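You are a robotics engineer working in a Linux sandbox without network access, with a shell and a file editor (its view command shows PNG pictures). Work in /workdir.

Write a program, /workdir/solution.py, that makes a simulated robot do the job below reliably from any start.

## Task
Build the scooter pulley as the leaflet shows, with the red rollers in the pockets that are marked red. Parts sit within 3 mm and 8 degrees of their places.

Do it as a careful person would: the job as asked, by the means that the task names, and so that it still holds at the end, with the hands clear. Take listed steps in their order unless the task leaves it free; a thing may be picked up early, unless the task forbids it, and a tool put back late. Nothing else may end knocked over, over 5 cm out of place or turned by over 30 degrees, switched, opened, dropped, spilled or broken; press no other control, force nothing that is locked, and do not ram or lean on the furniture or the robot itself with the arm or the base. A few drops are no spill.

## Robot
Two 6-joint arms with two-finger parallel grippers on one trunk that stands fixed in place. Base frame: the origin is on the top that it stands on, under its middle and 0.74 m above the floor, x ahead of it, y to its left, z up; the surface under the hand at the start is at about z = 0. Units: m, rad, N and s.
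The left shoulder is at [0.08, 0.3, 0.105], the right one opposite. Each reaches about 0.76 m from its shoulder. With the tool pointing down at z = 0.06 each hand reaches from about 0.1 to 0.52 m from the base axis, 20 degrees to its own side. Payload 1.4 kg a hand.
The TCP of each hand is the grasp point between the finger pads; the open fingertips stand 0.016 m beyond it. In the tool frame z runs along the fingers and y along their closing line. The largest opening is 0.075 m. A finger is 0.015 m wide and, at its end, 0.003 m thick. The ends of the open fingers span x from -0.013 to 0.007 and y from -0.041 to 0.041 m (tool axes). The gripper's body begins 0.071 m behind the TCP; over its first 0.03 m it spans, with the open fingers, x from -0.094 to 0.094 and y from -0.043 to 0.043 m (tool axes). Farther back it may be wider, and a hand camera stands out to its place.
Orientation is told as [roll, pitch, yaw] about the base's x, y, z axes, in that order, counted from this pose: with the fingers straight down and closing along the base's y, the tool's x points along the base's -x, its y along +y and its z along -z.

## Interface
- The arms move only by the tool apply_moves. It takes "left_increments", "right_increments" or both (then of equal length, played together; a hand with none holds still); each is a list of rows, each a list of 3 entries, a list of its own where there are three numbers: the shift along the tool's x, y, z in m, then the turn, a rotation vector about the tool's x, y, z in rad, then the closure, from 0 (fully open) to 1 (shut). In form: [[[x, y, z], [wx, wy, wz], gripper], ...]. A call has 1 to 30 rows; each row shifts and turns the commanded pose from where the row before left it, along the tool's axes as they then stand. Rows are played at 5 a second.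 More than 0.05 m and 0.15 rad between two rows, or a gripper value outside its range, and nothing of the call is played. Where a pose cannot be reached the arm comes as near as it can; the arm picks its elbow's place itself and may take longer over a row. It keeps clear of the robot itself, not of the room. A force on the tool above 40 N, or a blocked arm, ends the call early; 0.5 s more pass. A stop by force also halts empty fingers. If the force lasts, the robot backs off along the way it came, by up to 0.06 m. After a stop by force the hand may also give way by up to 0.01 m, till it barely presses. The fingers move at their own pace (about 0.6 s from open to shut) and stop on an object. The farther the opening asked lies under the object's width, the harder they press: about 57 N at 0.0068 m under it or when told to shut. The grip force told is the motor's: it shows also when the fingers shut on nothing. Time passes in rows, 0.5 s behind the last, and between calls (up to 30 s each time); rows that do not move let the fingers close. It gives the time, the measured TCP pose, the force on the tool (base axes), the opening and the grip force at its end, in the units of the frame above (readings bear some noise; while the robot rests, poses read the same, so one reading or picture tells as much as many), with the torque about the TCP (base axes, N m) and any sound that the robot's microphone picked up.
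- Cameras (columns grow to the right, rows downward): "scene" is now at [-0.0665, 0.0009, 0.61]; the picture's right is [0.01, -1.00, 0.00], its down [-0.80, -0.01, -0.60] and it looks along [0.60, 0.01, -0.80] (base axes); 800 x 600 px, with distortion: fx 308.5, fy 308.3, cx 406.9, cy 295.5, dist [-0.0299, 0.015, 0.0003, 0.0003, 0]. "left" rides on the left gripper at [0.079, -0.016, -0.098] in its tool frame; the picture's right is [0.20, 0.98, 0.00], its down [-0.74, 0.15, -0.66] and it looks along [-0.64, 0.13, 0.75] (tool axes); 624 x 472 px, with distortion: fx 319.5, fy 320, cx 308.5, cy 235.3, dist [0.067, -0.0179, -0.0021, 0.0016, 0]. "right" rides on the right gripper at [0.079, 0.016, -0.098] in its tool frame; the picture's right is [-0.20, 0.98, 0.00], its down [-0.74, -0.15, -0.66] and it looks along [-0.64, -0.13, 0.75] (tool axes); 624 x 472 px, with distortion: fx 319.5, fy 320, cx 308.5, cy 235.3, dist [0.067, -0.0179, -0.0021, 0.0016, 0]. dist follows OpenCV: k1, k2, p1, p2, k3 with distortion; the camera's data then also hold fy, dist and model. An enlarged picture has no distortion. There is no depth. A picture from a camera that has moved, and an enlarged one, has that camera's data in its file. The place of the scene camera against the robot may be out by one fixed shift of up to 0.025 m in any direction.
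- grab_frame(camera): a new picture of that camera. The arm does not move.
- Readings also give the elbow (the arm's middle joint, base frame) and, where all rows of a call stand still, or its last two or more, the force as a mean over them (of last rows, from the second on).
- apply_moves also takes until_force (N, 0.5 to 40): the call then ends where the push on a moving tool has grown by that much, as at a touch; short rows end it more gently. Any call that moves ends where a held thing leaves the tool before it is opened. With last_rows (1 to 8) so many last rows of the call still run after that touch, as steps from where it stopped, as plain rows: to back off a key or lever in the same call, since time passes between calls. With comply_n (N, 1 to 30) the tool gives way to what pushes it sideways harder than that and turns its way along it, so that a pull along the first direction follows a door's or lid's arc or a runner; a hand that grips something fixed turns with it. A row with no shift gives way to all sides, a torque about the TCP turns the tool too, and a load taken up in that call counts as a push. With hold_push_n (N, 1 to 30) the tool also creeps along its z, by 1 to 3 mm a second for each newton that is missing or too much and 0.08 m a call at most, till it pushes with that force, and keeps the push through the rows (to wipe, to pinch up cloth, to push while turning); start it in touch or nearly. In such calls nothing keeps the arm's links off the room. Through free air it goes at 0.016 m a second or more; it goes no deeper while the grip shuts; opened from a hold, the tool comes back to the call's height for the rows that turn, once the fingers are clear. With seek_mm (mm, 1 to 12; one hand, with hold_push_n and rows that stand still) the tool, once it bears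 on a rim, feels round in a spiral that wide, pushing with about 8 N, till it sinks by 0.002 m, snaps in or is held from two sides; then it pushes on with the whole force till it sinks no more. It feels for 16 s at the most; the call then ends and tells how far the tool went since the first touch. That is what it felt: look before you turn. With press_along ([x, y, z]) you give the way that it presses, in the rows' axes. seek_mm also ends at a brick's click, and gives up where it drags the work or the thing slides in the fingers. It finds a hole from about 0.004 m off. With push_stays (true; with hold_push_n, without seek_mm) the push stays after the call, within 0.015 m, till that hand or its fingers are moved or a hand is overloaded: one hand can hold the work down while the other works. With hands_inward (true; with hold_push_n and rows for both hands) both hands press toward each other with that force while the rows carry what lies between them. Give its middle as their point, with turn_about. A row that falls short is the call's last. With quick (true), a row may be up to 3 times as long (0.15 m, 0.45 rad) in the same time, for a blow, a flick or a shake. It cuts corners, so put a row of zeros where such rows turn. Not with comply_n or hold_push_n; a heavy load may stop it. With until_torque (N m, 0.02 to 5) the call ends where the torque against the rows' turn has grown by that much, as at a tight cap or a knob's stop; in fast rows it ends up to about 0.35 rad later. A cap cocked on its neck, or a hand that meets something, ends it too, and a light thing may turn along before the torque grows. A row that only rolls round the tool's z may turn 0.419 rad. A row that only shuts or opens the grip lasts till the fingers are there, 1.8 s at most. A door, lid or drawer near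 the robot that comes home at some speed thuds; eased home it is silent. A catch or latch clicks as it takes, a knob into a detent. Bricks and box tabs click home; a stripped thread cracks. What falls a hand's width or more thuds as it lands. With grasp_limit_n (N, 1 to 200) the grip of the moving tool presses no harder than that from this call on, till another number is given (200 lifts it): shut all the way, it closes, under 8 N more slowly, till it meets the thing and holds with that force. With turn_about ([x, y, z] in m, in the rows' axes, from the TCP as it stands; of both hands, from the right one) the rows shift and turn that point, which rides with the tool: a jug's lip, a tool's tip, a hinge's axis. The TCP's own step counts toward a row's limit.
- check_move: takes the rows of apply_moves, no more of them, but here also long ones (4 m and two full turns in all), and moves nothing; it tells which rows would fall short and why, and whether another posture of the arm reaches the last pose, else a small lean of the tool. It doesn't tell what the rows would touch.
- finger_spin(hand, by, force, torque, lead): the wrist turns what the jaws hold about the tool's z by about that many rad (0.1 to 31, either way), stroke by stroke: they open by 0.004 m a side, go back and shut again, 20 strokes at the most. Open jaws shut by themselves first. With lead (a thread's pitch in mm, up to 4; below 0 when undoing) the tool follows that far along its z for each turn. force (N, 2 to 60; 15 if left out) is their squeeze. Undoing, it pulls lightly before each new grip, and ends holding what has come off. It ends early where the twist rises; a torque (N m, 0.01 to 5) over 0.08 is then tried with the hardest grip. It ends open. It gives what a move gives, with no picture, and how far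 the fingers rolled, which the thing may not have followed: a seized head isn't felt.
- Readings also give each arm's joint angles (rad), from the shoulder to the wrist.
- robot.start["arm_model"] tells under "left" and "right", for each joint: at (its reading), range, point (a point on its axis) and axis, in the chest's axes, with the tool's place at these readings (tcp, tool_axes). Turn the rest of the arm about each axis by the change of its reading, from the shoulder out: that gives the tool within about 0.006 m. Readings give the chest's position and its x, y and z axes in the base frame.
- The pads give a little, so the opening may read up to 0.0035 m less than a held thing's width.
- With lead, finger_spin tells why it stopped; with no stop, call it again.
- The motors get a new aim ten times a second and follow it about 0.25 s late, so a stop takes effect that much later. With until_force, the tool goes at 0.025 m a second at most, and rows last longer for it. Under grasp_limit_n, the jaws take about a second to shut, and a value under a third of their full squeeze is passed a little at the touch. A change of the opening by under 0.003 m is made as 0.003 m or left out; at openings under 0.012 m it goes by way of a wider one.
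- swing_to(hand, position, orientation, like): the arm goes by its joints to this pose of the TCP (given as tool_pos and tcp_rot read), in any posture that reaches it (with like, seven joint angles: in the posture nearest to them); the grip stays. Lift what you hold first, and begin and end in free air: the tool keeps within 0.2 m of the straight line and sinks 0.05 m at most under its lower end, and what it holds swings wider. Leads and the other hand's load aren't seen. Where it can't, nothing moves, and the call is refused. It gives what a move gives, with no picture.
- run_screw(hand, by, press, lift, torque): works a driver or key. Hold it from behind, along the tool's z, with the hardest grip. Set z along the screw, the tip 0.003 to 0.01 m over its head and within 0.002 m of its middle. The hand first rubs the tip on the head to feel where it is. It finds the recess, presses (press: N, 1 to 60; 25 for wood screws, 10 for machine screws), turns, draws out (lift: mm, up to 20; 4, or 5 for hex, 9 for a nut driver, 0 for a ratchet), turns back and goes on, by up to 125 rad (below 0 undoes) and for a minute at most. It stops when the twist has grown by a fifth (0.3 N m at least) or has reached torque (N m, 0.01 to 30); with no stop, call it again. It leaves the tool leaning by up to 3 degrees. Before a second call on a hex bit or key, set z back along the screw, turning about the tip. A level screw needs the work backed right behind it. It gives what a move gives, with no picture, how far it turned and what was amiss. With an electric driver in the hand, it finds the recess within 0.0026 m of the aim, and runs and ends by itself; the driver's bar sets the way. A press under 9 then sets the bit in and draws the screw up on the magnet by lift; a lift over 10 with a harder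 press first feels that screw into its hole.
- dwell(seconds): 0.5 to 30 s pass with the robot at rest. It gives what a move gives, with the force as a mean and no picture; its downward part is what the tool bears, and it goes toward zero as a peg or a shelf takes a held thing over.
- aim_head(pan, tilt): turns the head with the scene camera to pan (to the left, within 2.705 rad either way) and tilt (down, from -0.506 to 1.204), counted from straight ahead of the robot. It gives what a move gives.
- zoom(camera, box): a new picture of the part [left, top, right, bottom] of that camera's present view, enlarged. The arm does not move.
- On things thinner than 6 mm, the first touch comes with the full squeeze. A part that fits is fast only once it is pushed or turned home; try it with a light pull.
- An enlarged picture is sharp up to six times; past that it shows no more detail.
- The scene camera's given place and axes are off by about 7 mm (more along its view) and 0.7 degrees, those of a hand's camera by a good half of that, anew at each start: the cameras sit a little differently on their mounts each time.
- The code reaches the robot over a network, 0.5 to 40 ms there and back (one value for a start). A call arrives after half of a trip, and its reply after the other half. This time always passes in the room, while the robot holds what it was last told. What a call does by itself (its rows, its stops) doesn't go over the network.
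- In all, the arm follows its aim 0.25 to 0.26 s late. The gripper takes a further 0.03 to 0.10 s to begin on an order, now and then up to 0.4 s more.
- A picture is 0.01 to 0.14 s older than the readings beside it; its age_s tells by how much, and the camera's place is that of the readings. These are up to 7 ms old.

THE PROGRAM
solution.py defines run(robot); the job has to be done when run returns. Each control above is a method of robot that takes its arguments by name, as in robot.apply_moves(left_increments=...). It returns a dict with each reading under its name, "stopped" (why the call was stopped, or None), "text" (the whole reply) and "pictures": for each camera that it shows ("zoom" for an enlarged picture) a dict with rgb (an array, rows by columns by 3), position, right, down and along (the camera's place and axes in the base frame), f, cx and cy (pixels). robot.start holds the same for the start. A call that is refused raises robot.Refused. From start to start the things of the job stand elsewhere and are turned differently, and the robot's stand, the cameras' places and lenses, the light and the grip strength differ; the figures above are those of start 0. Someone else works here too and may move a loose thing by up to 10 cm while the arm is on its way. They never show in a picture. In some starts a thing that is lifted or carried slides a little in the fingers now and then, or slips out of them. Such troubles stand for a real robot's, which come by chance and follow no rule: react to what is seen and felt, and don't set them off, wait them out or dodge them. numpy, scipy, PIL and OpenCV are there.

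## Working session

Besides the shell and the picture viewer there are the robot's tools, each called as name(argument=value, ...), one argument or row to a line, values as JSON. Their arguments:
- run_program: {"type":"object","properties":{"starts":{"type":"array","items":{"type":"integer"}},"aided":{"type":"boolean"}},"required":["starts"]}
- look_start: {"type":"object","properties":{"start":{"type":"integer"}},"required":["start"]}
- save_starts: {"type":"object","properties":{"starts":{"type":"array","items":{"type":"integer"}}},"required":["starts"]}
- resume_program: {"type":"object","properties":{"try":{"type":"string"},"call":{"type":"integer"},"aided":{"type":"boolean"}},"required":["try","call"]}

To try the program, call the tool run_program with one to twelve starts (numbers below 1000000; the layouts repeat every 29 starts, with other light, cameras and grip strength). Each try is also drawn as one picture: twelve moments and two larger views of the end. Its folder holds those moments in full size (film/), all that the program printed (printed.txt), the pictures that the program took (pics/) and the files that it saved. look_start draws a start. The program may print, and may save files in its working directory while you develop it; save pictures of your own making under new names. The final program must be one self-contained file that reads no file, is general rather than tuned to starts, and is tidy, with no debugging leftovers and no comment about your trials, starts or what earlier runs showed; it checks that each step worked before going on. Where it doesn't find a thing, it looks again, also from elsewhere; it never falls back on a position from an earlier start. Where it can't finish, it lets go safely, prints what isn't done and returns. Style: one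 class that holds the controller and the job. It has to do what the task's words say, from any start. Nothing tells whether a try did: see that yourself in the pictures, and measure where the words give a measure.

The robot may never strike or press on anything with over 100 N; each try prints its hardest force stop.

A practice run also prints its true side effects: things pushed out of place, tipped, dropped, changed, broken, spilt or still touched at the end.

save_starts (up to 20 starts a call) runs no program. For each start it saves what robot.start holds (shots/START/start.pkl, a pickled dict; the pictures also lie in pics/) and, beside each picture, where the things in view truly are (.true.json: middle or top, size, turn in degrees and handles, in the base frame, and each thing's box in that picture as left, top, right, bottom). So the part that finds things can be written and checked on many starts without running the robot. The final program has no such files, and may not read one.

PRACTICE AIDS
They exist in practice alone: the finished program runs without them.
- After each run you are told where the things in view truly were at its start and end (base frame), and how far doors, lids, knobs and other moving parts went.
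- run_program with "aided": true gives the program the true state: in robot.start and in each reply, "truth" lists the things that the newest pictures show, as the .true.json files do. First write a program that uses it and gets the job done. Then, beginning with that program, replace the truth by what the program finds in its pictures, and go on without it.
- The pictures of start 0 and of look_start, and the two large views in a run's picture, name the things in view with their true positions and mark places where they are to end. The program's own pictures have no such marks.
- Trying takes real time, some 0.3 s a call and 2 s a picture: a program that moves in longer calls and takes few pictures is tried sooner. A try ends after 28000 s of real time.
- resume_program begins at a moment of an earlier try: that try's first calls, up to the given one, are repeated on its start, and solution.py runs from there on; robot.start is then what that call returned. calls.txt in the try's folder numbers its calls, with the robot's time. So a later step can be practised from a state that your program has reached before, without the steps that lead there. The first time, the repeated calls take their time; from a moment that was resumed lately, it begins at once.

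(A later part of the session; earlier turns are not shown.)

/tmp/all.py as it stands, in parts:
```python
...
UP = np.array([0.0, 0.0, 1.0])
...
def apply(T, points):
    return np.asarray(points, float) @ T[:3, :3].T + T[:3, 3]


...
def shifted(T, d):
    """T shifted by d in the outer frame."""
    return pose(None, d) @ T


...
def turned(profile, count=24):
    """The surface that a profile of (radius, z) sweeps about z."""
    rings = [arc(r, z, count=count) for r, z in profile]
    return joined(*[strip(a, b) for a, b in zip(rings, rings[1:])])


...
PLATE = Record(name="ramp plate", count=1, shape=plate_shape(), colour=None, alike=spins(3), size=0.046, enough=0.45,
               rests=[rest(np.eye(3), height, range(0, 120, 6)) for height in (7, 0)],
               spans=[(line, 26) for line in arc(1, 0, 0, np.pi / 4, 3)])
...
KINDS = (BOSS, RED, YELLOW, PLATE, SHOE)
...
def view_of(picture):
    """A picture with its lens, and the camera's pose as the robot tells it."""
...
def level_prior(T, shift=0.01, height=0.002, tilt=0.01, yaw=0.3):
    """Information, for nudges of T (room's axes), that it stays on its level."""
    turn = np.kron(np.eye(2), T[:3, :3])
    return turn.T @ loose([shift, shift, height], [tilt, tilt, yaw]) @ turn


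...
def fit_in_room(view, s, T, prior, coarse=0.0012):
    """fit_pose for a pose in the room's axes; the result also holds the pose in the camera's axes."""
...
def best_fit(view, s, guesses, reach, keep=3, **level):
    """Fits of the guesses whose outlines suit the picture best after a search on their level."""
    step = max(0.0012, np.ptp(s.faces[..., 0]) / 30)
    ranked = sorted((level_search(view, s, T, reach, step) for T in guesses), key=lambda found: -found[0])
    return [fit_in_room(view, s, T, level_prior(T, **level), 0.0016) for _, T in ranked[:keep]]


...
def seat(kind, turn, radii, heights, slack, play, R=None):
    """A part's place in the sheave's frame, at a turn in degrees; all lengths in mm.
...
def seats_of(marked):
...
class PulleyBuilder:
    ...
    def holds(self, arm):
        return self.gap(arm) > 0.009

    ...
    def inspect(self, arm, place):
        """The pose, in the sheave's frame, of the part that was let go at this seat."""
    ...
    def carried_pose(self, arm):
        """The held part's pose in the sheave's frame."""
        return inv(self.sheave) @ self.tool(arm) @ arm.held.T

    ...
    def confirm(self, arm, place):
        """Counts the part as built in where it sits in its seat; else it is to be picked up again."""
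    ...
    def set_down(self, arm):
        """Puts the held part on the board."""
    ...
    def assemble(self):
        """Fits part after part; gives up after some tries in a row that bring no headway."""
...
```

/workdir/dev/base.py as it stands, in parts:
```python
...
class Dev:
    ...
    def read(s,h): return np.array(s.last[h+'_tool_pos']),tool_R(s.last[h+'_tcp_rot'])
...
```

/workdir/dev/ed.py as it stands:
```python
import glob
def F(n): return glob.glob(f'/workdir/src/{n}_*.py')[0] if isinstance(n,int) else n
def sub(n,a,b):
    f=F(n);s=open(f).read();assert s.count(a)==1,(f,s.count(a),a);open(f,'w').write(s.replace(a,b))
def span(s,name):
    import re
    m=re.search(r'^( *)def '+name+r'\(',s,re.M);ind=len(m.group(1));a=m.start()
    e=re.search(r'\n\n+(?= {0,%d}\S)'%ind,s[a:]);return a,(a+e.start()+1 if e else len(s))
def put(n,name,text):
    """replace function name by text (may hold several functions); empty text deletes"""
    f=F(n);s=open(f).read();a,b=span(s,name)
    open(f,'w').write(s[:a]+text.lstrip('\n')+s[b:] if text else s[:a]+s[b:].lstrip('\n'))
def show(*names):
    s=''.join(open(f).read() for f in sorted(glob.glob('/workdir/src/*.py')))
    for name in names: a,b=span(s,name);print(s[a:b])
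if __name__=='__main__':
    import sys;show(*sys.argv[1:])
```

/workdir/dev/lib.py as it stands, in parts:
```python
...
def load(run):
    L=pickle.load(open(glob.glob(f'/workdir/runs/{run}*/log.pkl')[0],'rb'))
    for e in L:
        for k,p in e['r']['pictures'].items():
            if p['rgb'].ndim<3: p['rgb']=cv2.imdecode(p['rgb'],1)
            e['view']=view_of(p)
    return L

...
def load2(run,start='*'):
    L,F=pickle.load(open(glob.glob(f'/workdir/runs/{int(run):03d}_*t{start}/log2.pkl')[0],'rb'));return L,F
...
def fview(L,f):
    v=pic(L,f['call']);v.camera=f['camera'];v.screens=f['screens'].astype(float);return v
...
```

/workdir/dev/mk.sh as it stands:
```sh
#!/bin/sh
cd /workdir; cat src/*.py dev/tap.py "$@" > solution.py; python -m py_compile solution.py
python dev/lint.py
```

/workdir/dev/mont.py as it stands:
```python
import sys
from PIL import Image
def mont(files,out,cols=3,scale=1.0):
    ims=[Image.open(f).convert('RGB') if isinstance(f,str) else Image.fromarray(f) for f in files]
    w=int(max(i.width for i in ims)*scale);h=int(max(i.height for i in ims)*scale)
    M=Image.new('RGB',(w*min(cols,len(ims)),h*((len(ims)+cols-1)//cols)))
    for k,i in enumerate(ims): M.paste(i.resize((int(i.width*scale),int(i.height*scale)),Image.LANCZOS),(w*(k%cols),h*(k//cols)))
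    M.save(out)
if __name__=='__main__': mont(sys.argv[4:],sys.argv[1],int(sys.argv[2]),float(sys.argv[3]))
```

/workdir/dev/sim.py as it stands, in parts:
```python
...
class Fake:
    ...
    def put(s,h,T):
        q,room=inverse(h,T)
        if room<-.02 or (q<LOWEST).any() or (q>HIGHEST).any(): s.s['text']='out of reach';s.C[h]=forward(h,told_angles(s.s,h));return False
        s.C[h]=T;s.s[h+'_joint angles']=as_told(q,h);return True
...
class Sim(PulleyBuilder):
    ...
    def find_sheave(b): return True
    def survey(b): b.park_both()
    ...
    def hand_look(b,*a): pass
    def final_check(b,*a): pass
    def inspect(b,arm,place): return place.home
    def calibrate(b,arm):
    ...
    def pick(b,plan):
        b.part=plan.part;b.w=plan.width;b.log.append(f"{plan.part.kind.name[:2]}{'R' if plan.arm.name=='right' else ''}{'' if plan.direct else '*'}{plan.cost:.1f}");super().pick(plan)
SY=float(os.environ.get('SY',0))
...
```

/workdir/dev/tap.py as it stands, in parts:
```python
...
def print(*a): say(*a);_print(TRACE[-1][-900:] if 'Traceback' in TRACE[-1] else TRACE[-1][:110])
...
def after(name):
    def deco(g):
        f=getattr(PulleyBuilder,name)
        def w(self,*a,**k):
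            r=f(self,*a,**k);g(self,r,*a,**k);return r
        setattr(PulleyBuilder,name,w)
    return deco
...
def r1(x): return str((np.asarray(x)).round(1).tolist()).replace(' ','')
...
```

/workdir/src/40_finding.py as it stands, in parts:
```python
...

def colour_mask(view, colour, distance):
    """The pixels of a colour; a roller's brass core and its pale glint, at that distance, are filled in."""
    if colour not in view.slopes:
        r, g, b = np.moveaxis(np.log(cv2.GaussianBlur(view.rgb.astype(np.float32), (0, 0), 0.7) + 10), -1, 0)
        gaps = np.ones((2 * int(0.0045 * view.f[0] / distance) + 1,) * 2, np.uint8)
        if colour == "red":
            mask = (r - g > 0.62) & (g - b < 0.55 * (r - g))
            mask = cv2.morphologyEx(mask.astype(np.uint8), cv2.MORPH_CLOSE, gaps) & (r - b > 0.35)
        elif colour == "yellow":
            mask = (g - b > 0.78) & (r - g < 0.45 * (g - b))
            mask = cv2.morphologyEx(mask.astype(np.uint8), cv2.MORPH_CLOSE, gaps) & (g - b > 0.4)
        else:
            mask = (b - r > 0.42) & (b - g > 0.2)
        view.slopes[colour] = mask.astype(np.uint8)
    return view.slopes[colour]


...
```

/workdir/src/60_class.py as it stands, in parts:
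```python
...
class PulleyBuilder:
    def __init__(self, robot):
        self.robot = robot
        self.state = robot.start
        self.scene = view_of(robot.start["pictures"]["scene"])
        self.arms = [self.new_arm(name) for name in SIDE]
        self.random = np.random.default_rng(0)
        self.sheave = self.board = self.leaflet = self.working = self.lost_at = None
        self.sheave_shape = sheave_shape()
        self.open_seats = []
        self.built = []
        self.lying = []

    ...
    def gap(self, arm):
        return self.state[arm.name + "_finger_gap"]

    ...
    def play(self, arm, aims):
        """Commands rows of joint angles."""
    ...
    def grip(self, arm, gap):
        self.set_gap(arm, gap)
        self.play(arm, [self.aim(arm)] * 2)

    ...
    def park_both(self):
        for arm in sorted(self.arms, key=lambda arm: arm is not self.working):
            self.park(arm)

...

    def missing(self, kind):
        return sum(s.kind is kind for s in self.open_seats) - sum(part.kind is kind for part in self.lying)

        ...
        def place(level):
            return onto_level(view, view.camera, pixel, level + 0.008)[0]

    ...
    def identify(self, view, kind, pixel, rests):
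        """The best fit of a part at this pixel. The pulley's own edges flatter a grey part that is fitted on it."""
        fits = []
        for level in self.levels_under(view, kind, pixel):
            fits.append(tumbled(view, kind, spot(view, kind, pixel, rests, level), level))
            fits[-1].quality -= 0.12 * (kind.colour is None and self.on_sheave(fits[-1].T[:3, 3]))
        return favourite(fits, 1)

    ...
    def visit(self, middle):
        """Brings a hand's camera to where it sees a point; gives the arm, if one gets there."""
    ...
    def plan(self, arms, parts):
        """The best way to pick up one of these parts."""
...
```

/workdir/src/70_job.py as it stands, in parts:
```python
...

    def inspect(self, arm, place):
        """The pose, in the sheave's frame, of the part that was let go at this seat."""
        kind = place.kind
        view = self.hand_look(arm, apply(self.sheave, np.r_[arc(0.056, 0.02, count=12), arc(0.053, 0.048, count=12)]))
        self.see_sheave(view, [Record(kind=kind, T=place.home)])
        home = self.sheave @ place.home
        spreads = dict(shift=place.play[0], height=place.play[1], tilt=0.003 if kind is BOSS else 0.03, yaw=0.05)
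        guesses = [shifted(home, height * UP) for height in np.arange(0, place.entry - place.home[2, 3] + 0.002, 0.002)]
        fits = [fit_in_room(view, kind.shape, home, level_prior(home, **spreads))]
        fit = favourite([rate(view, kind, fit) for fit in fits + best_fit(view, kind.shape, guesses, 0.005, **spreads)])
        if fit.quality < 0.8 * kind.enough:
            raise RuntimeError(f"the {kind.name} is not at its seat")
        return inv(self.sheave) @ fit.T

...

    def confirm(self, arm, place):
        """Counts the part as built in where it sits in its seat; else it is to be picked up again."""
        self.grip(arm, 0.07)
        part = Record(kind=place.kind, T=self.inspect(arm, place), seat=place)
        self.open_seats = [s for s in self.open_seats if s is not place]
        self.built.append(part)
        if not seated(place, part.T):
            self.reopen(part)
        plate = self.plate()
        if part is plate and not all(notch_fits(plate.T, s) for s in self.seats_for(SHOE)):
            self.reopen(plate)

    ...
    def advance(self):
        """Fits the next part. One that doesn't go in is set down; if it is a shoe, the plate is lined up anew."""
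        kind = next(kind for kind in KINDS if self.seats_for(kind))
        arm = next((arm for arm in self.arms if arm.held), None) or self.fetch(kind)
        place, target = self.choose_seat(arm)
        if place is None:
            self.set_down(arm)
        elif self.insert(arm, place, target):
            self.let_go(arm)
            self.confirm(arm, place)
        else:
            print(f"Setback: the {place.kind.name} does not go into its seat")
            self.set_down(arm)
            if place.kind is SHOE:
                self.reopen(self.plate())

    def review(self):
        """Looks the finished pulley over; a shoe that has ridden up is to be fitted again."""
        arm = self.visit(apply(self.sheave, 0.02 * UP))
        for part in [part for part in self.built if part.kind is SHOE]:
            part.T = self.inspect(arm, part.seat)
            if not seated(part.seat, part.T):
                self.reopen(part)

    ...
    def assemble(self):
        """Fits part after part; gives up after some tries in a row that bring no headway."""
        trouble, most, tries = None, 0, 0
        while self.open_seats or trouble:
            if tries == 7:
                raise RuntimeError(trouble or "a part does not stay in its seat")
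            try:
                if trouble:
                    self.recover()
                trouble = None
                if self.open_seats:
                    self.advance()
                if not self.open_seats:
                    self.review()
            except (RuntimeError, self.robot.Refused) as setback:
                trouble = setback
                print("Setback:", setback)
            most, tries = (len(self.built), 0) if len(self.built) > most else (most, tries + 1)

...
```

```bash
cd /workdir && cat src/30_vision.py
```

```text
# ---------------------------------------------------------------- pictures

def view_of(picture):
    """A picture with its lens, and the camera's pose as the robot tells it."""
    axes = np.column_stack([picture["right"], picture["down"], picture["along"]])
    told = pose(Rotation.from_matrix(axes).as_matrix(), picture["position"])
    return Record(rgb=picture["rgb"], f=np.array([picture["f"], picture.get("fy", picture["f"])]),
                  centre=np.array([picture["cx"], picture["cy"]]) - PIXEL_MIDDLE,
                  dist=np.asarray(picture.get("dist", np.zeros(5)), float),
                  size=np.array(picture["rgb"].shape[1::-1]),
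                  told=told, camera=told, screens=np.zeros((0, 3, 3)), slopes={})


def project(view, points):
    """Pixels of points that are given in the camera's axes."""
    points = np.asarray(points, float)
    x, y = np.moveaxis(points[..., :2] / np.maximum(points[..., 2:], 1e-3), -1, 0)
    k1, k2, p1, p2, _ = view.dist
    r2 = np.minimum(x * x + y * y, 3.0)
    radial = 1 + k1 * r2 + k2 * r2 * r2
    u = x * radial + 2 * p1 * x * y + p2 * (r2 + 2 * x * x)
    v = y * radial + 2 * p2 * x * y + p1 * (r2 + 2 * y * y)
    return np.stack([u, v], -1) * view.f + view.centre


def rays(view, pixels):
    """Directions, in the camera's axes, of the lines of sight through pixels."""
    flat = (np.reshape(pixels, (-1, 1, 2)) - view.centre) / view.f
    flat = cv2.undistortPoints(flat, np.eye(3), view.dist)[:, 0]
    return np.c_[flat, np.ones(len(flat))]


def onto_level(view, camera, pixels, z):
    """Where the lines of sight through pixels meet the level z."""
    d = rays(view, pixels) @ camera[:3, :3].T
    return camera[:3, 3] + d * ((z - camera[2, 3]) / np.minimum(d[:, 2], -1e-3))[:, None]


def inside(view, pixels, margin=0.0):
    return np.all((pixels >= margin) & (pixels <= view.size - 1 - margin), -1)


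def sample(image, pixels):
    pixels = np.asarray(pixels, np.float32)
    return cv2.remap(image, pixels[..., 0], pixels[..., 1], cv2.INTER_LINEAR, borderMode=cv2.BORDER_REPLICATE)


def slopes(view, blur):
    """How brightness and two hues change along the columns and the rows, in units of the grain."""
    if blur not in view.slopes:
        r, g, b = np.moveaxis(np.log(view.rgb.astype(np.float32) + 25), -1, 0)
        image = cv2.GaussianBlur(np.dstack([(r + 2 * g + b) / 4, 0.8 * (r - b), 0.8 * (r + b - 2 * g)]), (0, 0), blur)
        gx, gy = (cv2.Sobel(image, cv2.CV_32F, i, 1 - i) for i in (1, 0))
        grain = np.median(np.sqrt((gx[::3, ::3] ** 2 + gy[::3, ::3] ** 2).sum(-1))) + 0.02 / blur
        view.slopes[blur] = gx / grain, gy / grain
    return view.slopes[blur]


def hidden(points, faces, slack=0.0006):
    """Which points lie behind a face; all in the camera's axes."""
    out = np.zeros(len(points), bool)
    faces = faces[(faces[:, :, 2] > 0.005).any(1)]
    if not len(faces) or not len(points):
        return out
    a, b, c = faces.transpose(1, 0, 2)
    sides = np.stack([np.cross(b, c), np.cross(c, a), np.cross(a, b)])
    volume = np.einsum("ij,ij->i", a, sides[0])
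    keep = np.abs(volume) > 1e-13
    sides = (sides[:, keep] / volume[keep, None]).astype(np.float32)
    near = (points - slack * unit(points)).astype(np.float32)
    w = sides @ near.T
    return ((w.min(0) > 0) & (w.sum(0) > 1)).any(0)


def silhouette(profile, eye):
    """The lines along which a round body turns away from the eye."""
    far, side = max(np.hypot(eye[0], eye[1]), 1e-6), np.arctan2(eye[1], eye[0])
    (r, z), (dr, dz) = profile[:-1].T, np.diff(profile, axis=0).T
    half = np.arccos(np.clip((dz * r + dr * (eye[2] - z)) / (np.maximum(dz, 1e-9) * far), -1, 1))
    lines = []
    for a in (side + half, side - half):
        for k in range(len(half)):
            if 0 < half[k] < np.pi:
                lines.append([[[q * np.cos(a[k]), q * np.sin(a[k]), h] for q, h in profile[k:k + 2]]])
            if k and half[k] != half[k - 1]:
                lines.append(path(arc(r[k], z[k], a[k - 1], a[k], 24)).lines)
    return lines


def outline(s, eye, step):
    """Points and directions along the lines of a shape, as seen from eye; in the shape's axes."""
    lines = np.concatenate([s.lines] + [line for profile in s.barrels for line in silhouette(profile, eye)])
    along = lines[:, 1] - lines[:, 0]
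    length = np.linalg.norm(along, axis=1)
    ends = np.cumsum(length)
    at = np.arange(step / 2, ends[-1], step)
    i = np.searchsorted(ends, at)
    return lines[i, 1] - along[i] * ((ends[i] - at) / length[i])[:, None], along[i] / length[i, None]


def seen_outline(view, s, T, screens, step):
    """The part of the outline that shows when the shape stands at T in the camera's axes."""
    points, along = outline(s, inv(T)[:3, 3], step)
    there = apply(T, points)
    keep = inside(view, project(view, there), 4) & (there[:, 2] > 0.02)
    keep &= np.linalg.norm(np.cross(unit(there), along @ T[:3, :3].T), axis=1) > 0.25
    keep[keep] = ~hidden(there[keep], apply(T, s.faces))
    if screens is not None:
        keep[keep] = ~hidden(there[keep], screens)
    return points[keep], along[keep]


def pixels_and_normals(view, T, points, along):
    pixels = project(view, apply(T, points))
    tangent = unit(project(view, apply(T, points + 1e-4 * along)) - pixels)
    return pixels, np.c_[tangent[:, 1], -tangent[:, 0]]


def edge_strength(view, blur, pixels, normals):
    """How much the picture looks like an edge across the normals, in units of the grain."""
    gx, gy = (sample(g, pixels) for g in slopes(view, blur))
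    nx, ny = normals[..., :1, None], normals[..., 1:, None]
    across = np.linalg.norm(gx * nx + gy * ny, axis=-1)
    lengthwise = np.linalg.norm(gx * ny - gy * nx, axis=-1)
    return np.maximum(across - lengthwise, 0)


def edge_peaks(view, blur, pixels, normals, reach):
    """Offsets of the edges along each normal, and their weights."""
    offsets = np.linspace(-reach, reach, 41)
    e = edge_strength(view, blur, pixels[:, None] + offsets[None, :, None] * normals[:, None], normals)
    left, mid, right = e[:, :-2], e[:, 1:-1], e[:, 2:]
    peak = (mid >= left) & (mid > right)
    bend = np.where(peak, 2 * mid - left - right, 1)
    at = offsets[1:-1] + np.where(peak, (right - left) / (2 * bend), 0) * (offsets[1] - offsets[0])
    return at, peak * mid ** 2 / (mid ** 2 + 4) * np.sqrt(np.minimum(mid, 25) / 4)


def fit_pose(view, s, T, prior, screens=None, spreads=(0.0012, 0.0007, 0.0004, 0.00025), step=0.0008):
    """Moves a shape from T (camera's axes) till its lines lie on the picture's edges.

    prior is the information matrix of a nudge from T. The result holds the pose, the
    information that the picture gave and the share of the outline that found an edge.
    """
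    start = T
    scale = view.f[0] / T[2, 3]
    result = Record(T=T, info=np.zeros((6, 6)), share=0.0, count=0, misfit=np.inf)
    for spread in spreads:
        sigma = max(spread * scale, 0.7)
        blur = 1.0 if sigma < 2.2 else 1.6 if sigma < 5 else 3.0
        points, along = seen_outline(view, s, T, screens, step)
        if len(points) < 12:
            return result
        pixels, normals = pixels_and_normals(view, T, points, along)
        at, weight = edge_peaks(view, blur, pixels, normals, 3.5 * sigma)
        J = np.stack([((project(view, apply(nudge(T, d), points)) - pixels) * normals).sum(1) / 1e-5
                      for d in 1e-5 * np.eye(6)], 1)
        off, d = between(start, T), np.zeros(6)
        for _ in range(8):
            gap = at - (J @ d)[:, None]
            w = weight * np.exp(-0.5 * (gap / sigma) ** 2)
            total = w.sum(1)
            trust = total / (total + 0.25)
            pull = (w * gap).sum(1) / (total + 1e-9)
            info = (J.T * trust) @ J / (EDGE_NOISE * sigma) ** 2
            d += np.linalg.solve(info + prior, J.T @ (trust * pull) / (EDGE_NOISE * sigma) ** 2 - prior @ (off + d))
        T = nudge(T, d)
    moved_by = between(start, T)
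    return Record(T=T, info=info, share=float(trust.mean()), count=len(points), misfit=float(moved_by @ prior @ moved_by),
                  points=points, along=along, trust=trust, pull=pull)


def loose(shift, turn):
    """Information matrix for spreads of a shift (m) and a turn (rad); each one number or three."""
    return np.diag(1 / np.r_[np.broadcast_to(shift, 3), np.broadcast_to(turn, 3)] ** 2)


def edge_maps(view, blur):
    """For twelve directions of the normal, how edge-like each pixel is, from 0 to 1."""
    if ("maps", blur) not in view.slopes:
        gx, gy = slopes(view, blur)
        xx, xy, yy = (gx * gx).sum(-1), (gx * gy).sum(-1), (gy * gy).sum(-1)
        turns = np.arange(12) * np.pi / 12
        across = [np.sqrt(np.abs(c * c * xx + 2 * c * s * xy + s * s * yy))
                  for c, s in zip(np.cos(turns).tolist(), np.sin(turns).tolist())]
        edges = [np.maximum(across[k] - across[k - 6], 0) for k in range(12)]
        view.slopes["maps", blur] = [np.pad((e / (e + 4))[1:-1, 1:-1], 1) for e in edges]
    return view.slopes["maps", blur]


def edge_score(view, pitch, pixels, normals):
    """Mean edge-likeness of an outline (rows) in each of many placings (columns) that lie pitch pixels apart."""
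    maps = edge_maps(view, 1.0 if pitch < 1.5 else 1.6 if pitch < 3 else 3.0)
    turn = np.round(np.arctan2(normals[:, 1], normals[:, 0]) / np.pi * 12).astype(int) % 12
    return sum(sample(maps[k], pixels[turn == k]).sum(0) for k in np.unique(turn)) / len(pixels)


def slide_search(view, s, T, reach, screens=None, step=0.001, grid=0.0005):
    """Slides the outline over the picture, up to reach (m) each way: the best pose and its score."""
    points, along = seen_outline(view, s, T, screens, step)
    if len(points) < 12:
        return T, 0.0
    scale = view.f[0] / T[2, 3]
    pixels, normals = pixels_and_normals(view, T, points, along)
    pitch = max(grid * scale, 1.0)
    line = np.arange(-reach * scale, reach * scale + pitch, pitch)
    shifts = np.stack(np.meshgrid(line, line), -1).reshape(-1, 2)
    score = edge_score(view, pitch, pixels[:, None] + shifts[None], normals)
    sight = unit(rays(view, project(view, T[:3, 3]) + shifts[np.argmax(score)])[0])
    return pose(T[:3, :3], sight * np.linalg.norm(T[:3, 3])), float(score.max())
```

```bash
cd /workdir && cat > /tmp/fp.py <<'E'
exec(open('/workdir/dev/lib.py').read())
for s in (5,6,7,8,10,12,14,17):
    L,F=load2(19,s)
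    f=[f for f in F if f['tag']=='seat' and f['name']=='yellow roller'][-1]
    g=[g for g in F if g['tag']=='see' and g['call']==f['call']][0]
    v=fview(L,f);sh=v.camera@g['seen'];place=[p for p in seats_of((0,2,4)) if p.kind is PLATE][0];kind=PLATE
    home=sh@place.home
    spreads = dict(shift=place.play[0], height=place.play[1], tilt=0.03, yaw=0.05)
    guesses = [shifted(home, height * UP) for height in np.arange(0, place.entry - place.home[2, 3] + 0.002, 0.002)]
    fits = [fit_in_room(v, kind.shape, home, level_prior(home, **spreads))]+best_fit(v, kind.shape, guesses, 0.005, **spreads)
    print(s,[round(x.share,2) for x in fits])
E
python /tmp/fp.py
```

```text
5 [0.3, 0.34, 0.4]
6 [0.36, 0.47, 0.45]
7 [0.32, 0.45, 0.44]
8 [0.43, 0.53, 0.46]
10 [0.32, 0.39, 0.36]
12 [0.38, 0.4, 0.35]
14 [0.35, 0.46, 0.45]
17 [0.36, 0.44, 0.42]
```

```bash
cd /workdir && PYTHONPATH=dev python - <<'E'
from ed import *
sub(70,'''    def inspect(self, arm, place):
        """The pose, in the sheave's frame, of the part that was let go at this seat."""''','''    def inspect(self, arm, place, lost=False):
        """The pose, in the sheave's frame, of the part that was let go or lost at this seat."""''')
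sub(70,'''        if fit.quality < 0.8 * kind.enough:
            raise RuntimeError(f"the {kind.name} is not at its seat")''','''        if fit.quality - FLATTERY * (lost and not kind.colour) < 0.9 * kind.enough:
            raise RuntimeError(f"the {kind.name} is not at its seat")''')
sub(70,'''    def confirm(self, arm, place):''','''    def confirm(self, arm, place, lost=False):''')
sub(70,'T=self.inspect(arm, place), seat=place)','T=self.inspect(arm, place, lost), seat=place)')
sub(70,'''                        self.confirm(arm, place)
        if not any''','''                        self.confirm(arm, place, lost=True)
        if not any''')
sub(60,'''        """The best fit of a part at this pixel. The pulley's own edges flatter a grey part that is fitted on it."""''','''        """The best fit of a part at this pixel, whatever bears it."""''')
sub(60,'0.12 * (kind.colour is None and','FLATTERY * (kind.colour is None and')
sub(40,'''def colour_mask(view''','''FLATTERY = 0.12  # what the pulley's own edges add to the quality of a grey part that is fitted on it


def colour_mask(view''')
E
grep -n "head pan" runs/019_start5/trace.txt | head -2; python - <<'E'
import pickle
st=pickle.load(open('/workdir/shots/0/start.pkl','rb'));print({k:v for k,v in st.items() if k not in('pictures','arm_model','text')}.keys()); print([ (k,v) for k,v in st.items() if 'head' in k])
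E
grep -h ROBOT runs/019*/trace.txt | cut -c1-260 | sed 's/^\[[0-9]*\]//' | sort | uniq -c | sort -rn | head -20
for f in runs/019*/trace.txt; do awk '/== picked/{k=$4} / seat /{if(k!="boss"&&k!="ramp") print k,$0}' $f; done | python -c "
import sys,re,collections
D=collections.defaultdict(list)
for l in sys.stdin:
    q=re.findall(r'\[([0-9. ]+)\]',l)[1];D[l.split()[0]].append(max(map(float,q.split())))
for k,v in D.items(): print(k,sorted(v)[:8],len(v))"
```

```text
dict_keys(['stopped', 'clock', 'left_tool_pos', 'left_tcp_rot', 'left_contact_force', 'left_wrist_torque', 'left_finger_gap', 'left_grasp_force', 'left_joint angles', 'left_elbow', 'right_tool_pos', 'right_tcp_rot', 'right_contact_force', 'right_wrist_torque', 'right_finger_gap', 'right_grasp_force', 'right_joint angles', 'right_elbow', 'chest position', 'chest axes', 'head pan, tilt'])
[('head pan, tilt', [0.01, 0.932])]
      1  ROBOT apply_moves ['stopped in row 8 (left hand): the held thing left the tool; the commanded pose is now the measured one']
      1  ROBOT apply_moves ['stopped in row 7 (left hand): the held thing left the tool; the commanded pose is now the measured one']
      1  ROBOT apply_moves ['stopped in row 28 (left hand): the held thing left the tool; the commanded pose is now the measured one']
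red [0.59, 0.6, 0.61, 0.62, 0.63, 0.63, 0.64, 0.64] 36
yellow [0.34, 0.65, 0.68, 0.69, 0.69, 0.7, 0.7, 0.71] 35
guide [0.67, 0.69, 0.7, 0.71, 0.71, 0.71, 0.71, 0.72] 61
```

```bash
cd /workdir && PYTHONPATH=dev python - <<'E'
from ed import *
sub(60,'''    def missing(self, kind):''','''    def find_work(self):
        """Looks for the sheave as things stand, then with the arms folded, then with the head turned."""
        pan, tilt = self.state["head pan, tilt"]
        turns = [0, 0.4, -0.4]
        while not self.find_sheave():
            if not turns:
                raise RuntimeError("no sheave with three red marks is to be seen")
            self.park_both()
            self.state = self.robot.aim_head(pan=pan + turns.pop(0), tilt=tilt)
            self.scene = view_of(self.robot.grab_frame(camera="scene")["pictures"]["scene"])

    def missing(self, kind):''')
put(70,'build','''
    def withdraw(self):
        """Sets down what is still held, and folds the arms."""
        for _ in range(3):
            try:
                for arm in self.arms:
                    if arm.held and self.holds(arm):
                        self.set_down(arm)
                self.park_both()
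                return
            except self.setbacks as setback:
                print("Setback:", setback)

    def build(self):
        try:
            self.find_work()
            self.survey()
            self.assemble()
            print("The pulley is built.")
        except self.setbacks as trouble:
            print("Stopped:", trouble)
            left = [place.kind for place in self.open_seats] if self.built else KINDS
            print("Not done:", ", ".join(kind.name for kind in left) or "the last check")
        self.withdraw()
''')
sub(70,'except (RuntimeError, self.robot.Refused) as setback:','except self.setbacks as setback:')
sub(60,'''        self.state = robot.start
''','''        self.setbacks = (RuntimeError, robot.Refused)
        self.state = robot.start
''')
sub(70,'''        arm = self.visit(apply(self.sheave, 0.02 * UP))
        for part in [part''','''        arm = self.visit(apply(self.sheave, 0.02 * UP))
        if not arm:
            raise RuntimeError("no hand's camera gets to see the pulley")
        for part in [part''')
E
cat > dev/e_drop.py <<'E'


# ---- injected drops (tests recovery)
DR=Record(rng=None,left=None,todo=None)
@after('pick')
def _(b,r,plan):
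    if DR.rng is None:
        DR.rng=np.random.default_rng(int(abs(b.robot.start['pictures']['scene']['f'])*1e3)+SEED)
        DR.todo={k.name:int(DR.rng.integers(k.count)) for k in KINDS if k.name[:2] in DROP}
    n=plan.part.kind.name;DR.left=None
    if n in DR.todo:
        DR.todo[n]-=1
        if DR.todo[n]<0: DR.left=int(DR.rng.integers(4,ROWS))
@after('let_go')
def _(b,r,arm): DR.left=None
_play=PulleyBuilder.play
def play(b,arm,aims):
    if DR.left is None or not arm.held or arm.closure<1: return _play(b,arm,aims)
    if DR.left>len(aims): DR.left-=len(aims);return _play(b,arm,aims)
    n,DR.left=DR.left,None;del DR.todo[arm.held.kind.name]
    _play(b,arm,aims[:n]);print('DROP',arm.held.kind.name,r1(b.carried_pose(arm)[:3,3]*1e3))
    b.grip(arm,b.gap(arm)+.005);b.grip(arm,0);arm.adrift=True
    raise RuntimeError('injected drop')
PulleyBuilder.play=play
SEED=0;ROWS=70;DROP=('bo','re','ye','ra','gu')
E
sh dev/mk.sh dev/e_drop.py
sed -i "s/'' if plan.direct else '\*'/{'fit':'','relay':'*','free':'#'}[plan.purpose]/; s/{{'fit'/{ {'fit'/" dev/sim.py; sed -i 's/def inspect(b,arm,place)/def inspect(b,arm,place,lost=False)/; s/def final_check/def review/' dev/sim.py; timeout 500 python dev/sim.py 0 1 0 19
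```

```text
0 11s clr2 cal1 bo0.6 re0.6 re0.5 re1.4 ye0.5 ye0.5 ye1.2 ra0.5 gu0.4 gu1.1 cal1 guR0.8
19 10s clr1 cal1 bo0.4 re0.2 re0.5 re1.2 ye0.5 ye0.5 ye1.2 ra0.2 gu0.5 gu0.7 gu*4.4 gu0.7
```

run_program(
  starts=[0,2,4,7,16,19],
  aided=true,
)

```text
start 0: the program ran to its end; ended at 388 s after 152 calls; force stops 0; side effects: none; picture: runs/020_start0/film.png
truly, at the start (base frame, m): red roller middle [0.206, 0.031, 0.024], turned -40.0 degrees; yellow roller middle [0.365, 0.224, 0.024], turned -40.0 degrees; red roller middle [0.171, -0.011, 0.024], turned -40.0 degrees; yellow roller middle [0.4, 0.267, 0.024], turned -40.0 degrees; red roller middle [0.136, -0.053, 0.024], turned -40.0 degrees; yellow roller middle [0.435, 0.309, 0.024], turned -40.0 degrees; pulley boss middle [0.476, 0.033, 0.029], turned 7.0 degrees; ramp plate middle [0.528, 0.232, 0.03], turned -130.0 degrees; guide shoe middle [0.201, -0.049, 0.023], turned 131.0 degrees; guide shoe middle [0.375, -0.1, 0.023], turned 52.0 degrees; guide shoe middle [0.222, -0.165, 0.023], turned 139.0 degrees; pulley sheave middle [0.336, 0.086, 0.037], turned -130.0 degrees; pulley board middle [0.351, 0.073, 0.015], turned -130.0 degrees; leaflet middle [0.548, -0.089, 0.133], turned -130.0 degrees
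truly, at the end (base frame, m): red roller middle [0.206, 0.031, 0.024], turned -40.0 degrees; yellow roller middle [0.365, 0.224, 0.024], turned -40.0 degrees; red roller middle [0.171, -0.011, 0.024], turned -40.0 degrees; yellow roller middle [0.4, 0.267, 0.024], turned -40.0 degrees; red roller middle [0.136, -0.053, 0.024], turned -40.0 degrees; yellow roller middle [0.435, 0.309, 0.024], turned -40.0 degrees; pulley boss middle [0.396, 0.06, 0.029], turned 5.0 degrees; ramp plate middle [0.528, 0.232, 0.03], turned -130.0 degrees; guide shoe middle [0.201, -0.049, 0.023], turned 131.0 degrees; guide shoe middle [0.375, -0.1, 0.023], turned 52.0 degrees; guide shoe middle [0.222, -0.165, 0.023], turned 139.0 degrees
[41] DROP boss [-56.1,-54.9,37.9]
[43] Setback: injected drop
[86] Setback: the boss is no longer where it was seen
[99] Setback: the boss is no longer where it was seen
[109] Setback: the boss is out of reach
[123] Setback: the boss is no longer where it was seen
[136] Setback: the boss is no longer where it was seen
[150] Setback: the boss is no longer where it was seen
[150] Stopped: the boss is no longer where it was seen
[150] Not done: boss, red roller, yellow roller, ramp plate, guide shoe

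start 2: the program ran to its end; ended at 415 s after 135 calls; force stops 0; side effects: none; picture: runs/020_start2/film.png
truly, at the start (base frame, m): red roller middle [0.281, 0.131, 0.024], turned -50.0 degrees; yellow roller middle [0.472, 0.293, 0.024], turned -50.0 degrees; red roller middle [0.239, 0.096, 0.024], turned -50.0 degrees; yellow roller middle [0.514, 0.329, 0.024], turned -50.0 degrees; red roller middle [0.197, 0.06, 0.024], turned -50.0 degrees; yellow roller middle [0.556, 0.364, 0.024], turned -50.0 degrees; pulley boss middle [0.386, 0.008, 0.029], turned -102.0 degrees; ramp plate middle [0.633, 0.272, 0.03], turned -140.0 degrees; guide shoe middle [0.432, 0.055, 0.023], turned -140.0 degrees; guide shoe middle [0.504, 0.069, 0.023], turned -173.0 degrees; guide shoe middle [0.274, -0.108, 0.023], turned -169.0 degrees; pulley sheave middle [0.419, 0.162, 0.037], turned -140.0 degrees; pulley board middle [0.432, 0.147, 0.015], turned -140.0 degrees; leaflet middle [0.596, -0.047, 0.133], turned -140.0 degrees
truly, at the end (base frame, m): red roller middle [0.281, 0.131, 0.024], turned -50.0 degrees; yellow roller middle [0.472, 0.293, 0.024], turned -50.0 degrees; red roller middle [0.239, 0.096, 0.024], turned -50.0 degrees; yellow roller middle [0.514, 0.329, 0.024], turned -50.0 degrees; red roller middle [0.197, 0.06, 0.024], turned -50.0 degrees; yellow roller middle [0.556, 0.364, 0.024], turned -50.0 degrees; pulley boss middle [0.422, 0.161, 0.052], turned -97.0 degrees; ramp plate middle [0.633, 0.272, 0.03], turned -140.0 degrees; guide shoe middle [0.432, 0.055, 0.023], turned -140.0 degrees; guide shoe middle [0.504, 0.069, 0.023], turned -173.0 degrees; guide shoe middle [0.274, -0.108, 0.023], turned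 -169.0 degrees
[45] DROP boss [1.7,0.5,56.9]
[47] Setback: injected drop
[52] Setback: the boss is not at its seat
[65] Setback: the boss is no longer where it was seen
[76] Setback: the boss is no longer where it was seen
[110] Setback: the boss is no longer where it was seen
[121] Setback: the boss is no longer where it was seen
[132] Setback: the boss is no longer where it was seen
[132] Stopped: the boss is no longer where it was seen
[132] Not done: boss, red roller, yellow roller, ramp plate, guide shoe

start 4: the program ran to its end; ended at 162 s after 89 calls; force stops 0; side effects: none; picture: runs/020_start4/film.png
truly, at the start (base frame, m): red roller middle [0.252, 0.12, 0.024], turned -1.0 degrees; yellow roller middle [0.257, 0.37, 0.024], turned -1.0 degrees; red roller middle [0.251, 0.065, 0.024], turned -1.0 degrees; yellow roller middle [0.259, 0.425, 0.024], turned -1.0 degrees; red roller middle [0.25, 0.01, 0.024], turned -1.0 degrees; yellow roller middle [0.26, 0.48, 0.024], turned -1.0 degrees; pulley boss middle [0.41, 0.401, 0.029], turned -145.0 degrees; ramp plate middle [0.38, 0.478, 0.03], turned -91.0 degrees; guide shoe middle [0.418, 0.093, 0.023], turned -96.0 degrees; guide shoe middle [0.471, 0.204, 0.023], turned -92.0 degrees; guide shoe middle [0.404, 0.015, 0.023], turned 122.0 degrees; pulley sheave middle [0.32, 0.244, 0.037], turned -91.0 degrees; pulley board middle [0.34, 0.243, 0.015], turned -91.0 degrees
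truly, at the end (base frame, m): red roller middle [0.252, 0.12, 0.024], turned -1.0 degrees; yellow roller middle [0.257, 0.37, 0.024], turned -1.0 degrees; red roller middle [0.251, 0.065, 0.024], turned -1.0 degrees; yellow roller middle [0.259, 0.425, 0.024], turned -1.0 degrees; red roller middle [0.25, 0.01, 0.024], turned -1.0 degrees; yellow roller middle [0.26, 0.48, 0.024], turned -1.0 degrees; pulley boss middle [0.32, 0.243, 0.029], turned -148.0 degrees; ramp plate middle [0.38, 0.478, 0.03], turned -91.0 degrees; guide shoe middle [0.418, 0.093, 0.023], turned -96.0 degrees; guide shoe middle [0.404, 0.015, 0.023], turned 122.0 degrees; pulley sheave middle [0.32, 0.243, 0.037], turned -94.0 degrees; pulley board middle [0.34, 0.243, 0.015], turned -91.0 degrees; leaflet middle [0.595, 0.238, 0.133], turned -91.0 degrees
[41] DROP boss [120.1,57.3,28.2]
[43] Setback: injected drop
py", line 2080, in tapped
    try: job(Tap(robot))
         ~~~^^^^^^^^^^^^
  File "solution.py", line 2120, in <lambda>
    def run(robot): tapped(robot,lambda r:PulleyBuilder(r).build())
                                          ~~~~~~~~~~~~~~~~~~~~~~^^
  File "solution.py", line 2038, in build
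    self.assemble()
    ~~~~~~~~~~~~~^^
  File "solution.py", line 2014, in assemble
    self.advance()
    ~~~~~~~~~~~~^^
  File "solution.py", line 1973, in advance
    self.confirm(arm, place)
    ~~~~~~~~~~~~^^^^^^^^^^^^
  File "solution.py", line 1938, in confirm
    part = Record(kind=place.kind, T=self.inspect(arm, place, lost), seat=place)
                                     ~~~~~~~~~~~~^^^^^^^^^^^^^^^^^^
  File "solution.py", line 2094, in w
    r=f(self,*a,**k);g(self,r,*a,**k);return r
                     ~^^^^^^^^^^^^^^^
TypeError: _() takes 4 positional arguments but 5 were given

start 7: the program ran to its end; ended at 101 s after 51 calls; force stops 0; side effects: none; picture: runs/020_start7/film.png
truly, at the start (base frame, m): red roller middle [0.262, 0.093, 0.024], turned -43.0 degrees; yellow roller middle [0.434, 0.274, 0.024], turned -43.0 degrees; red roller middle [0.225, 0.053, 0.024], turned -43.0 degrees; yellow roller middle [0.472, 0.315, 0.024], turned -43.0 degrees; red roller middle [0.187, 0.013, 0.024], turned -43.0 degrees; yellow roller middle [0.509, 0.355, 0.024], turned -43.0 degrees; pulley boss middle [0.313, 0.041, 0.029], turned 162.0 degrees; ramp plate middle [0.597, 0.272, 0.03], turned -133.0 degrees; guide shoe middle [0.563, 0.101, 0.023], turned -84.0 degrees; guide shoe middle [0.358, -0.088, 0.023], turned -43.0 degrees; guide shoe middle [0.276, -0.139, 0.023], turned 39.0 degrees; pulley sheave middle [0.396, 0.139, 0.037], turned -133.0 degrees; pulley board middle [0.41, 0.125, 0.015], turned -133.0 degrees; leaflet middle [0.595, -0.05, 0.133], turned -133.0 degrees
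truly, at the end (base frame, m): red roller middle [0.262, 0.093, 0.024], turned -43.0 degrees; yellow roller middle [0.434, 0.274, 0.024], turned -43.0 degrees; red roller middle [0.225, 0.053, 0.024], turned -43.0 degrees; yellow roller middle [0.472, 0.315, 0.024], turned -43.0 degrees; red roller middle [0.187, 0.013, 0.024], turned -43.0 degrees; yellow roller middle [0.509, 0.355, 0.024], turned -43.0 degrees; pulley boss middle [0.396, 0.139, 0.029], turned 160.0 degrees; ramp plate middle [0.597, 0.272, 0.03], turned -133.0 degrees; guide shoe middle [0.563, 0.101, 0.023], turned -84.0 degrees; guide shoe middle [0.358, -0.088, 0.023], turned -43.0 degrees; guide shoe middle [0.276, -0.139, 0.023], turned 39.0 degrees; pulley sheave middle [0.396, 0.139, 0.037], turned -133.0 degrees; pulley board middle [0.41, 0.125, 0.015], turned -133.0 degrees; leaflet middle [0.595, -0.05, 0.133], turned -133.0 degrees
[44] DROP boss [0.5,0.5,42.1]
[46] Setback: injected drop
ped
    try: job(Tap(robot))
         ~~~^^^^^^^^^^^^
  File "solution.py", line 2120, in <lambda>
    def run(robot): tapped(robot,lambda r:PulleyBuilder(r).build())
                                          ~~~~~~~~~~~~~~~~~~~~~~^^
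  File "solution.py", line 2038, in build
    self.assemble()
    ~~~~~~~~~~~~~^^
  File "solution.py", line 2011, in assemble
    self.recover()
    ~~~~~~~~~~~~^^
  File "solution.py", line 1999, in recover
    self.confirm(arm, place, lost=True)
    ~~~~~~~~~~~~^^^^^^^^^^^^^^^^^^^^^^^
  File "solution.py", line 1938, in confirm
    part = Record(kind=place.kind, T=self.inspect(arm, place, lost), seat=place)
                                     ~~~~~~~~~~~~^^^^^^^^^^^^^^^^^^
  File "solution.py", line 2094, in w
    r=f(self,*a,**k);g(self,r,*a,**k);return r
                     ~^^^^^^^^^^^^^^^
TypeError: _() takes 4 positional arguments but 5 were given

start 16: the program ran to its end; ended at 144 s after 71 calls; force stops 0; side effects: none; picture: runs/020_start16/film.png
truly, at the start (base frame, m): red roller middle [0.441, -0.322, 0.024], turned 48.0 degrees; yellow roller middle [0.254, -0.156, 0.024], turned 48.0 degrees; red roller middle [0.482, -0.358, 0.024], turned 48.0 degrees; yellow roller middle [0.213, -0.119, 0.024], turned 48.0 degrees; red roller middle [0.523, -0.395, 0.024], turned 48.0 degrees; yellow roller middle [0.172, -0.082, 0.024], turned 48.0 degrees; pulley boss middle [0.585, -0.247, 0.029], turned 105.0 degrees; ramp plate middle [0.252, 0.008, 0.03], turned -42.0 degrees; guide shoe middle [0.402, -0.097, 0.023], turned 54.0 degrees; guide shoe middle [0.509, -0.096, 0.023], turned -111.0 degrees; guide shoe middle [0.629, -0.367, 0.023], turned 150.0 degrees; pulley sheave middle [0.391, -0.19, 0.037], turned -42.0 degrees; pulley board middle [0.404, -0.175, 0.015], turned -42.0 degrees; leaflet middle [0.561, 0.03, 0.133], turned -43.0 degrees
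truly, at the end (base frame, m): red roller middle [0.441, -0.322, 0.024], turned 48.0 degrees; yellow roller middle [0.254, -0.156, 0.024], turned 48.0 degrees; yellow roller middle [0.213, -0.119, 0.024], turned 48.0 degrees; yellow roller middle [0.172, -0.082, 0.024], turned 48.0 degrees; pulley boss middle [0.39, -0.19, 0.029], turned 118.0 degrees; ramp plate middle [0.252, 0.008, 0.03], turned -42.0 degrees; guide shoe middle [0.402, -0.097, 0.023], turned 54.0 degrees; guide shoe middle [0.509, -0.096, 0.023], turned -111.0 degrees; pulley sheave middle [0.391, -0.19, 0.037], turned -42.0 degrees; pulley board middle [0.404, -0.175, 0.015], turned -42.0 degrees; leaflet middle [0.561, 0.03, 0.133], turned -43.0 degrees
[38] Setback: a move ended early: stopped in row 18 (right hand): the held thing left the tool; the commanded 
py", line 2080, in tapped
    try: job(Tap(robot))
         ~~~^^^^^^^^^^^^
  File "solution.py", line 2120, in <lambda>
    def run(robot): tapped(robot,lambda r:PulleyBuilder(r).build())
                                          ~~~~~~~~~~~~~~~~~~~~~~^^
  File "solution.py", line 2038, in build
    self.assemble()
    ~~~~~~~~~~~~~^^
  File "solution.py", line 2014, in assemble
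    self.advance()
    ~~~~~~~~~~~~^^
  File "solution.py", line 1973, in advance
    self.confirm(arm, place)
    ~~~~~~~~~~~~^^^^^^^^^^^^
  File "solution.py", line 1938, in confirm
    part = Record(kind=place.kind, T=self.inspect(arm, place, lost), seat=place)
                                     ~~~~~~~~~~~~^^^^^^^^^^^^^^^^^^
  File "solution.py", line 2094, in w
    r=f(self,*a,**k);g(self,r,*a,**k);return r
                     ~^^^^^^^^^^^^^^^
TypeError: _() takes 4 positional arguments but 5 were given

start 19: the program ran to its end; ended at 95 s after 47 calls; force stops 0; side effects: none; picture: runs/020_start19/film.png
truly, at the start (base frame, m): red roller middle [0.226, 0.151, 0.024], turned 6.0 degrees; yellow roller middle [0.2, 0.4, 0.024], turned 6.0 degrees; red roller middle [0.231, 0.097, 0.024], turned 6.0 degrees; yellow roller middle [0.195, 0.455, 0.024], turned 6.0 degrees; red roller middle [0.237, 0.042, 0.024], turned 6.0 degrees; yellow roller middle [0.189, 0.509, 0.024], turned 6.0 degrees; pulley boss middle [0.425, 0.23, 0.029], turned 2.0 degrees; ramp plate middle [0.309, 0.522, 0.03], turned -84.0 degrees; guide shoe middle [0.344, 0.382, 0.023], turned 17.0 degrees; guide shoe middle [0.375, 0.115, 0.023], turned -81.0 degrees; guide shoe middle [0.372, 0.058, 0.023], turned -38.0 degrees; pulley sheave middle [0.278, 0.282, 0.037], turned -84.0 degrees; pulley board middle [0.298, 0.284, 0.015], turned -84.0 degrees
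truly, at the end (base frame, m): red roller middle [0.226, 0.151, 0.024], turned 6.0 degrees; red roller middle [0.231, 0.097, 0.024], turned 6.0 degrees; yellow roller middle [0.195, 0.455, 0.024], turned 6.0 degrees; red roller middle [0.237, 0.042, 0.024], turned 6.0 degrees; yellow roller middle [0.189, 0.509, 0.024], turned 6.0 degrees; pulley boss middle [0.278, 0.282, 0.029], turned 3.0 degrees; ramp plate middle [0.309, 0.522, 0.03], turned -84.0 degrees; guide shoe middle [0.344, 0.382, 0.023], turned 17.0 degrees; guide shoe middle [0.375, 0.115, 0.023], turned -81.0 degrees; guide shoe middle [0.372, 0.058, 0.023], turned -38.0 degrees; pulley sheave middle [0.278, 0.282, 0.037], turned -84.0 degrees; pulley board middle [0.298, 0.284, 0.015], turned -84.0 degrees; leaflet middle [0.551, 0.31, 0.133], turned -84.0 degrees
py", line 2080, in tapped
    try: job(Tap(robot))
         ~~~^^^^^^^^^^^^
  File "solution.py", line 2120, in <lambda>
    def run(robot): tapped(robot,lambda r:PulleyBuilder(r).build())
                                          ~~~~~~~~~~~~~~~~~~~~~~^^
  File "solution.py", line 2038, in build
    self.assemble()
    ~~~~~~~~~~~~~^^
  File "solution.py", line 2014, in assemble
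    self.advance()
    ~~~~~~~~~~~~^^
  File "solution.py", line 1973, in advance
    self.confirm(arm, place)
    ~~~~~~~~~~~~^^^^^^^^^^^^
  File "solution.py", line 1938, in confirm
    part = Record(kind=place.kind, T=self.inspect(arm, place, lost), seat=place)
                                     ~~~~~~~~~~~~^^^^^^^^^^^^^^^^^^
  File "solution.py", line 2094, in w
    r=f(self,*a,**k);g(self,r,*a,**k);return r
                     ~^^^^^^^^^^^^^^^
TypeError: _() takes 4 positional arguments but 5 were given
```

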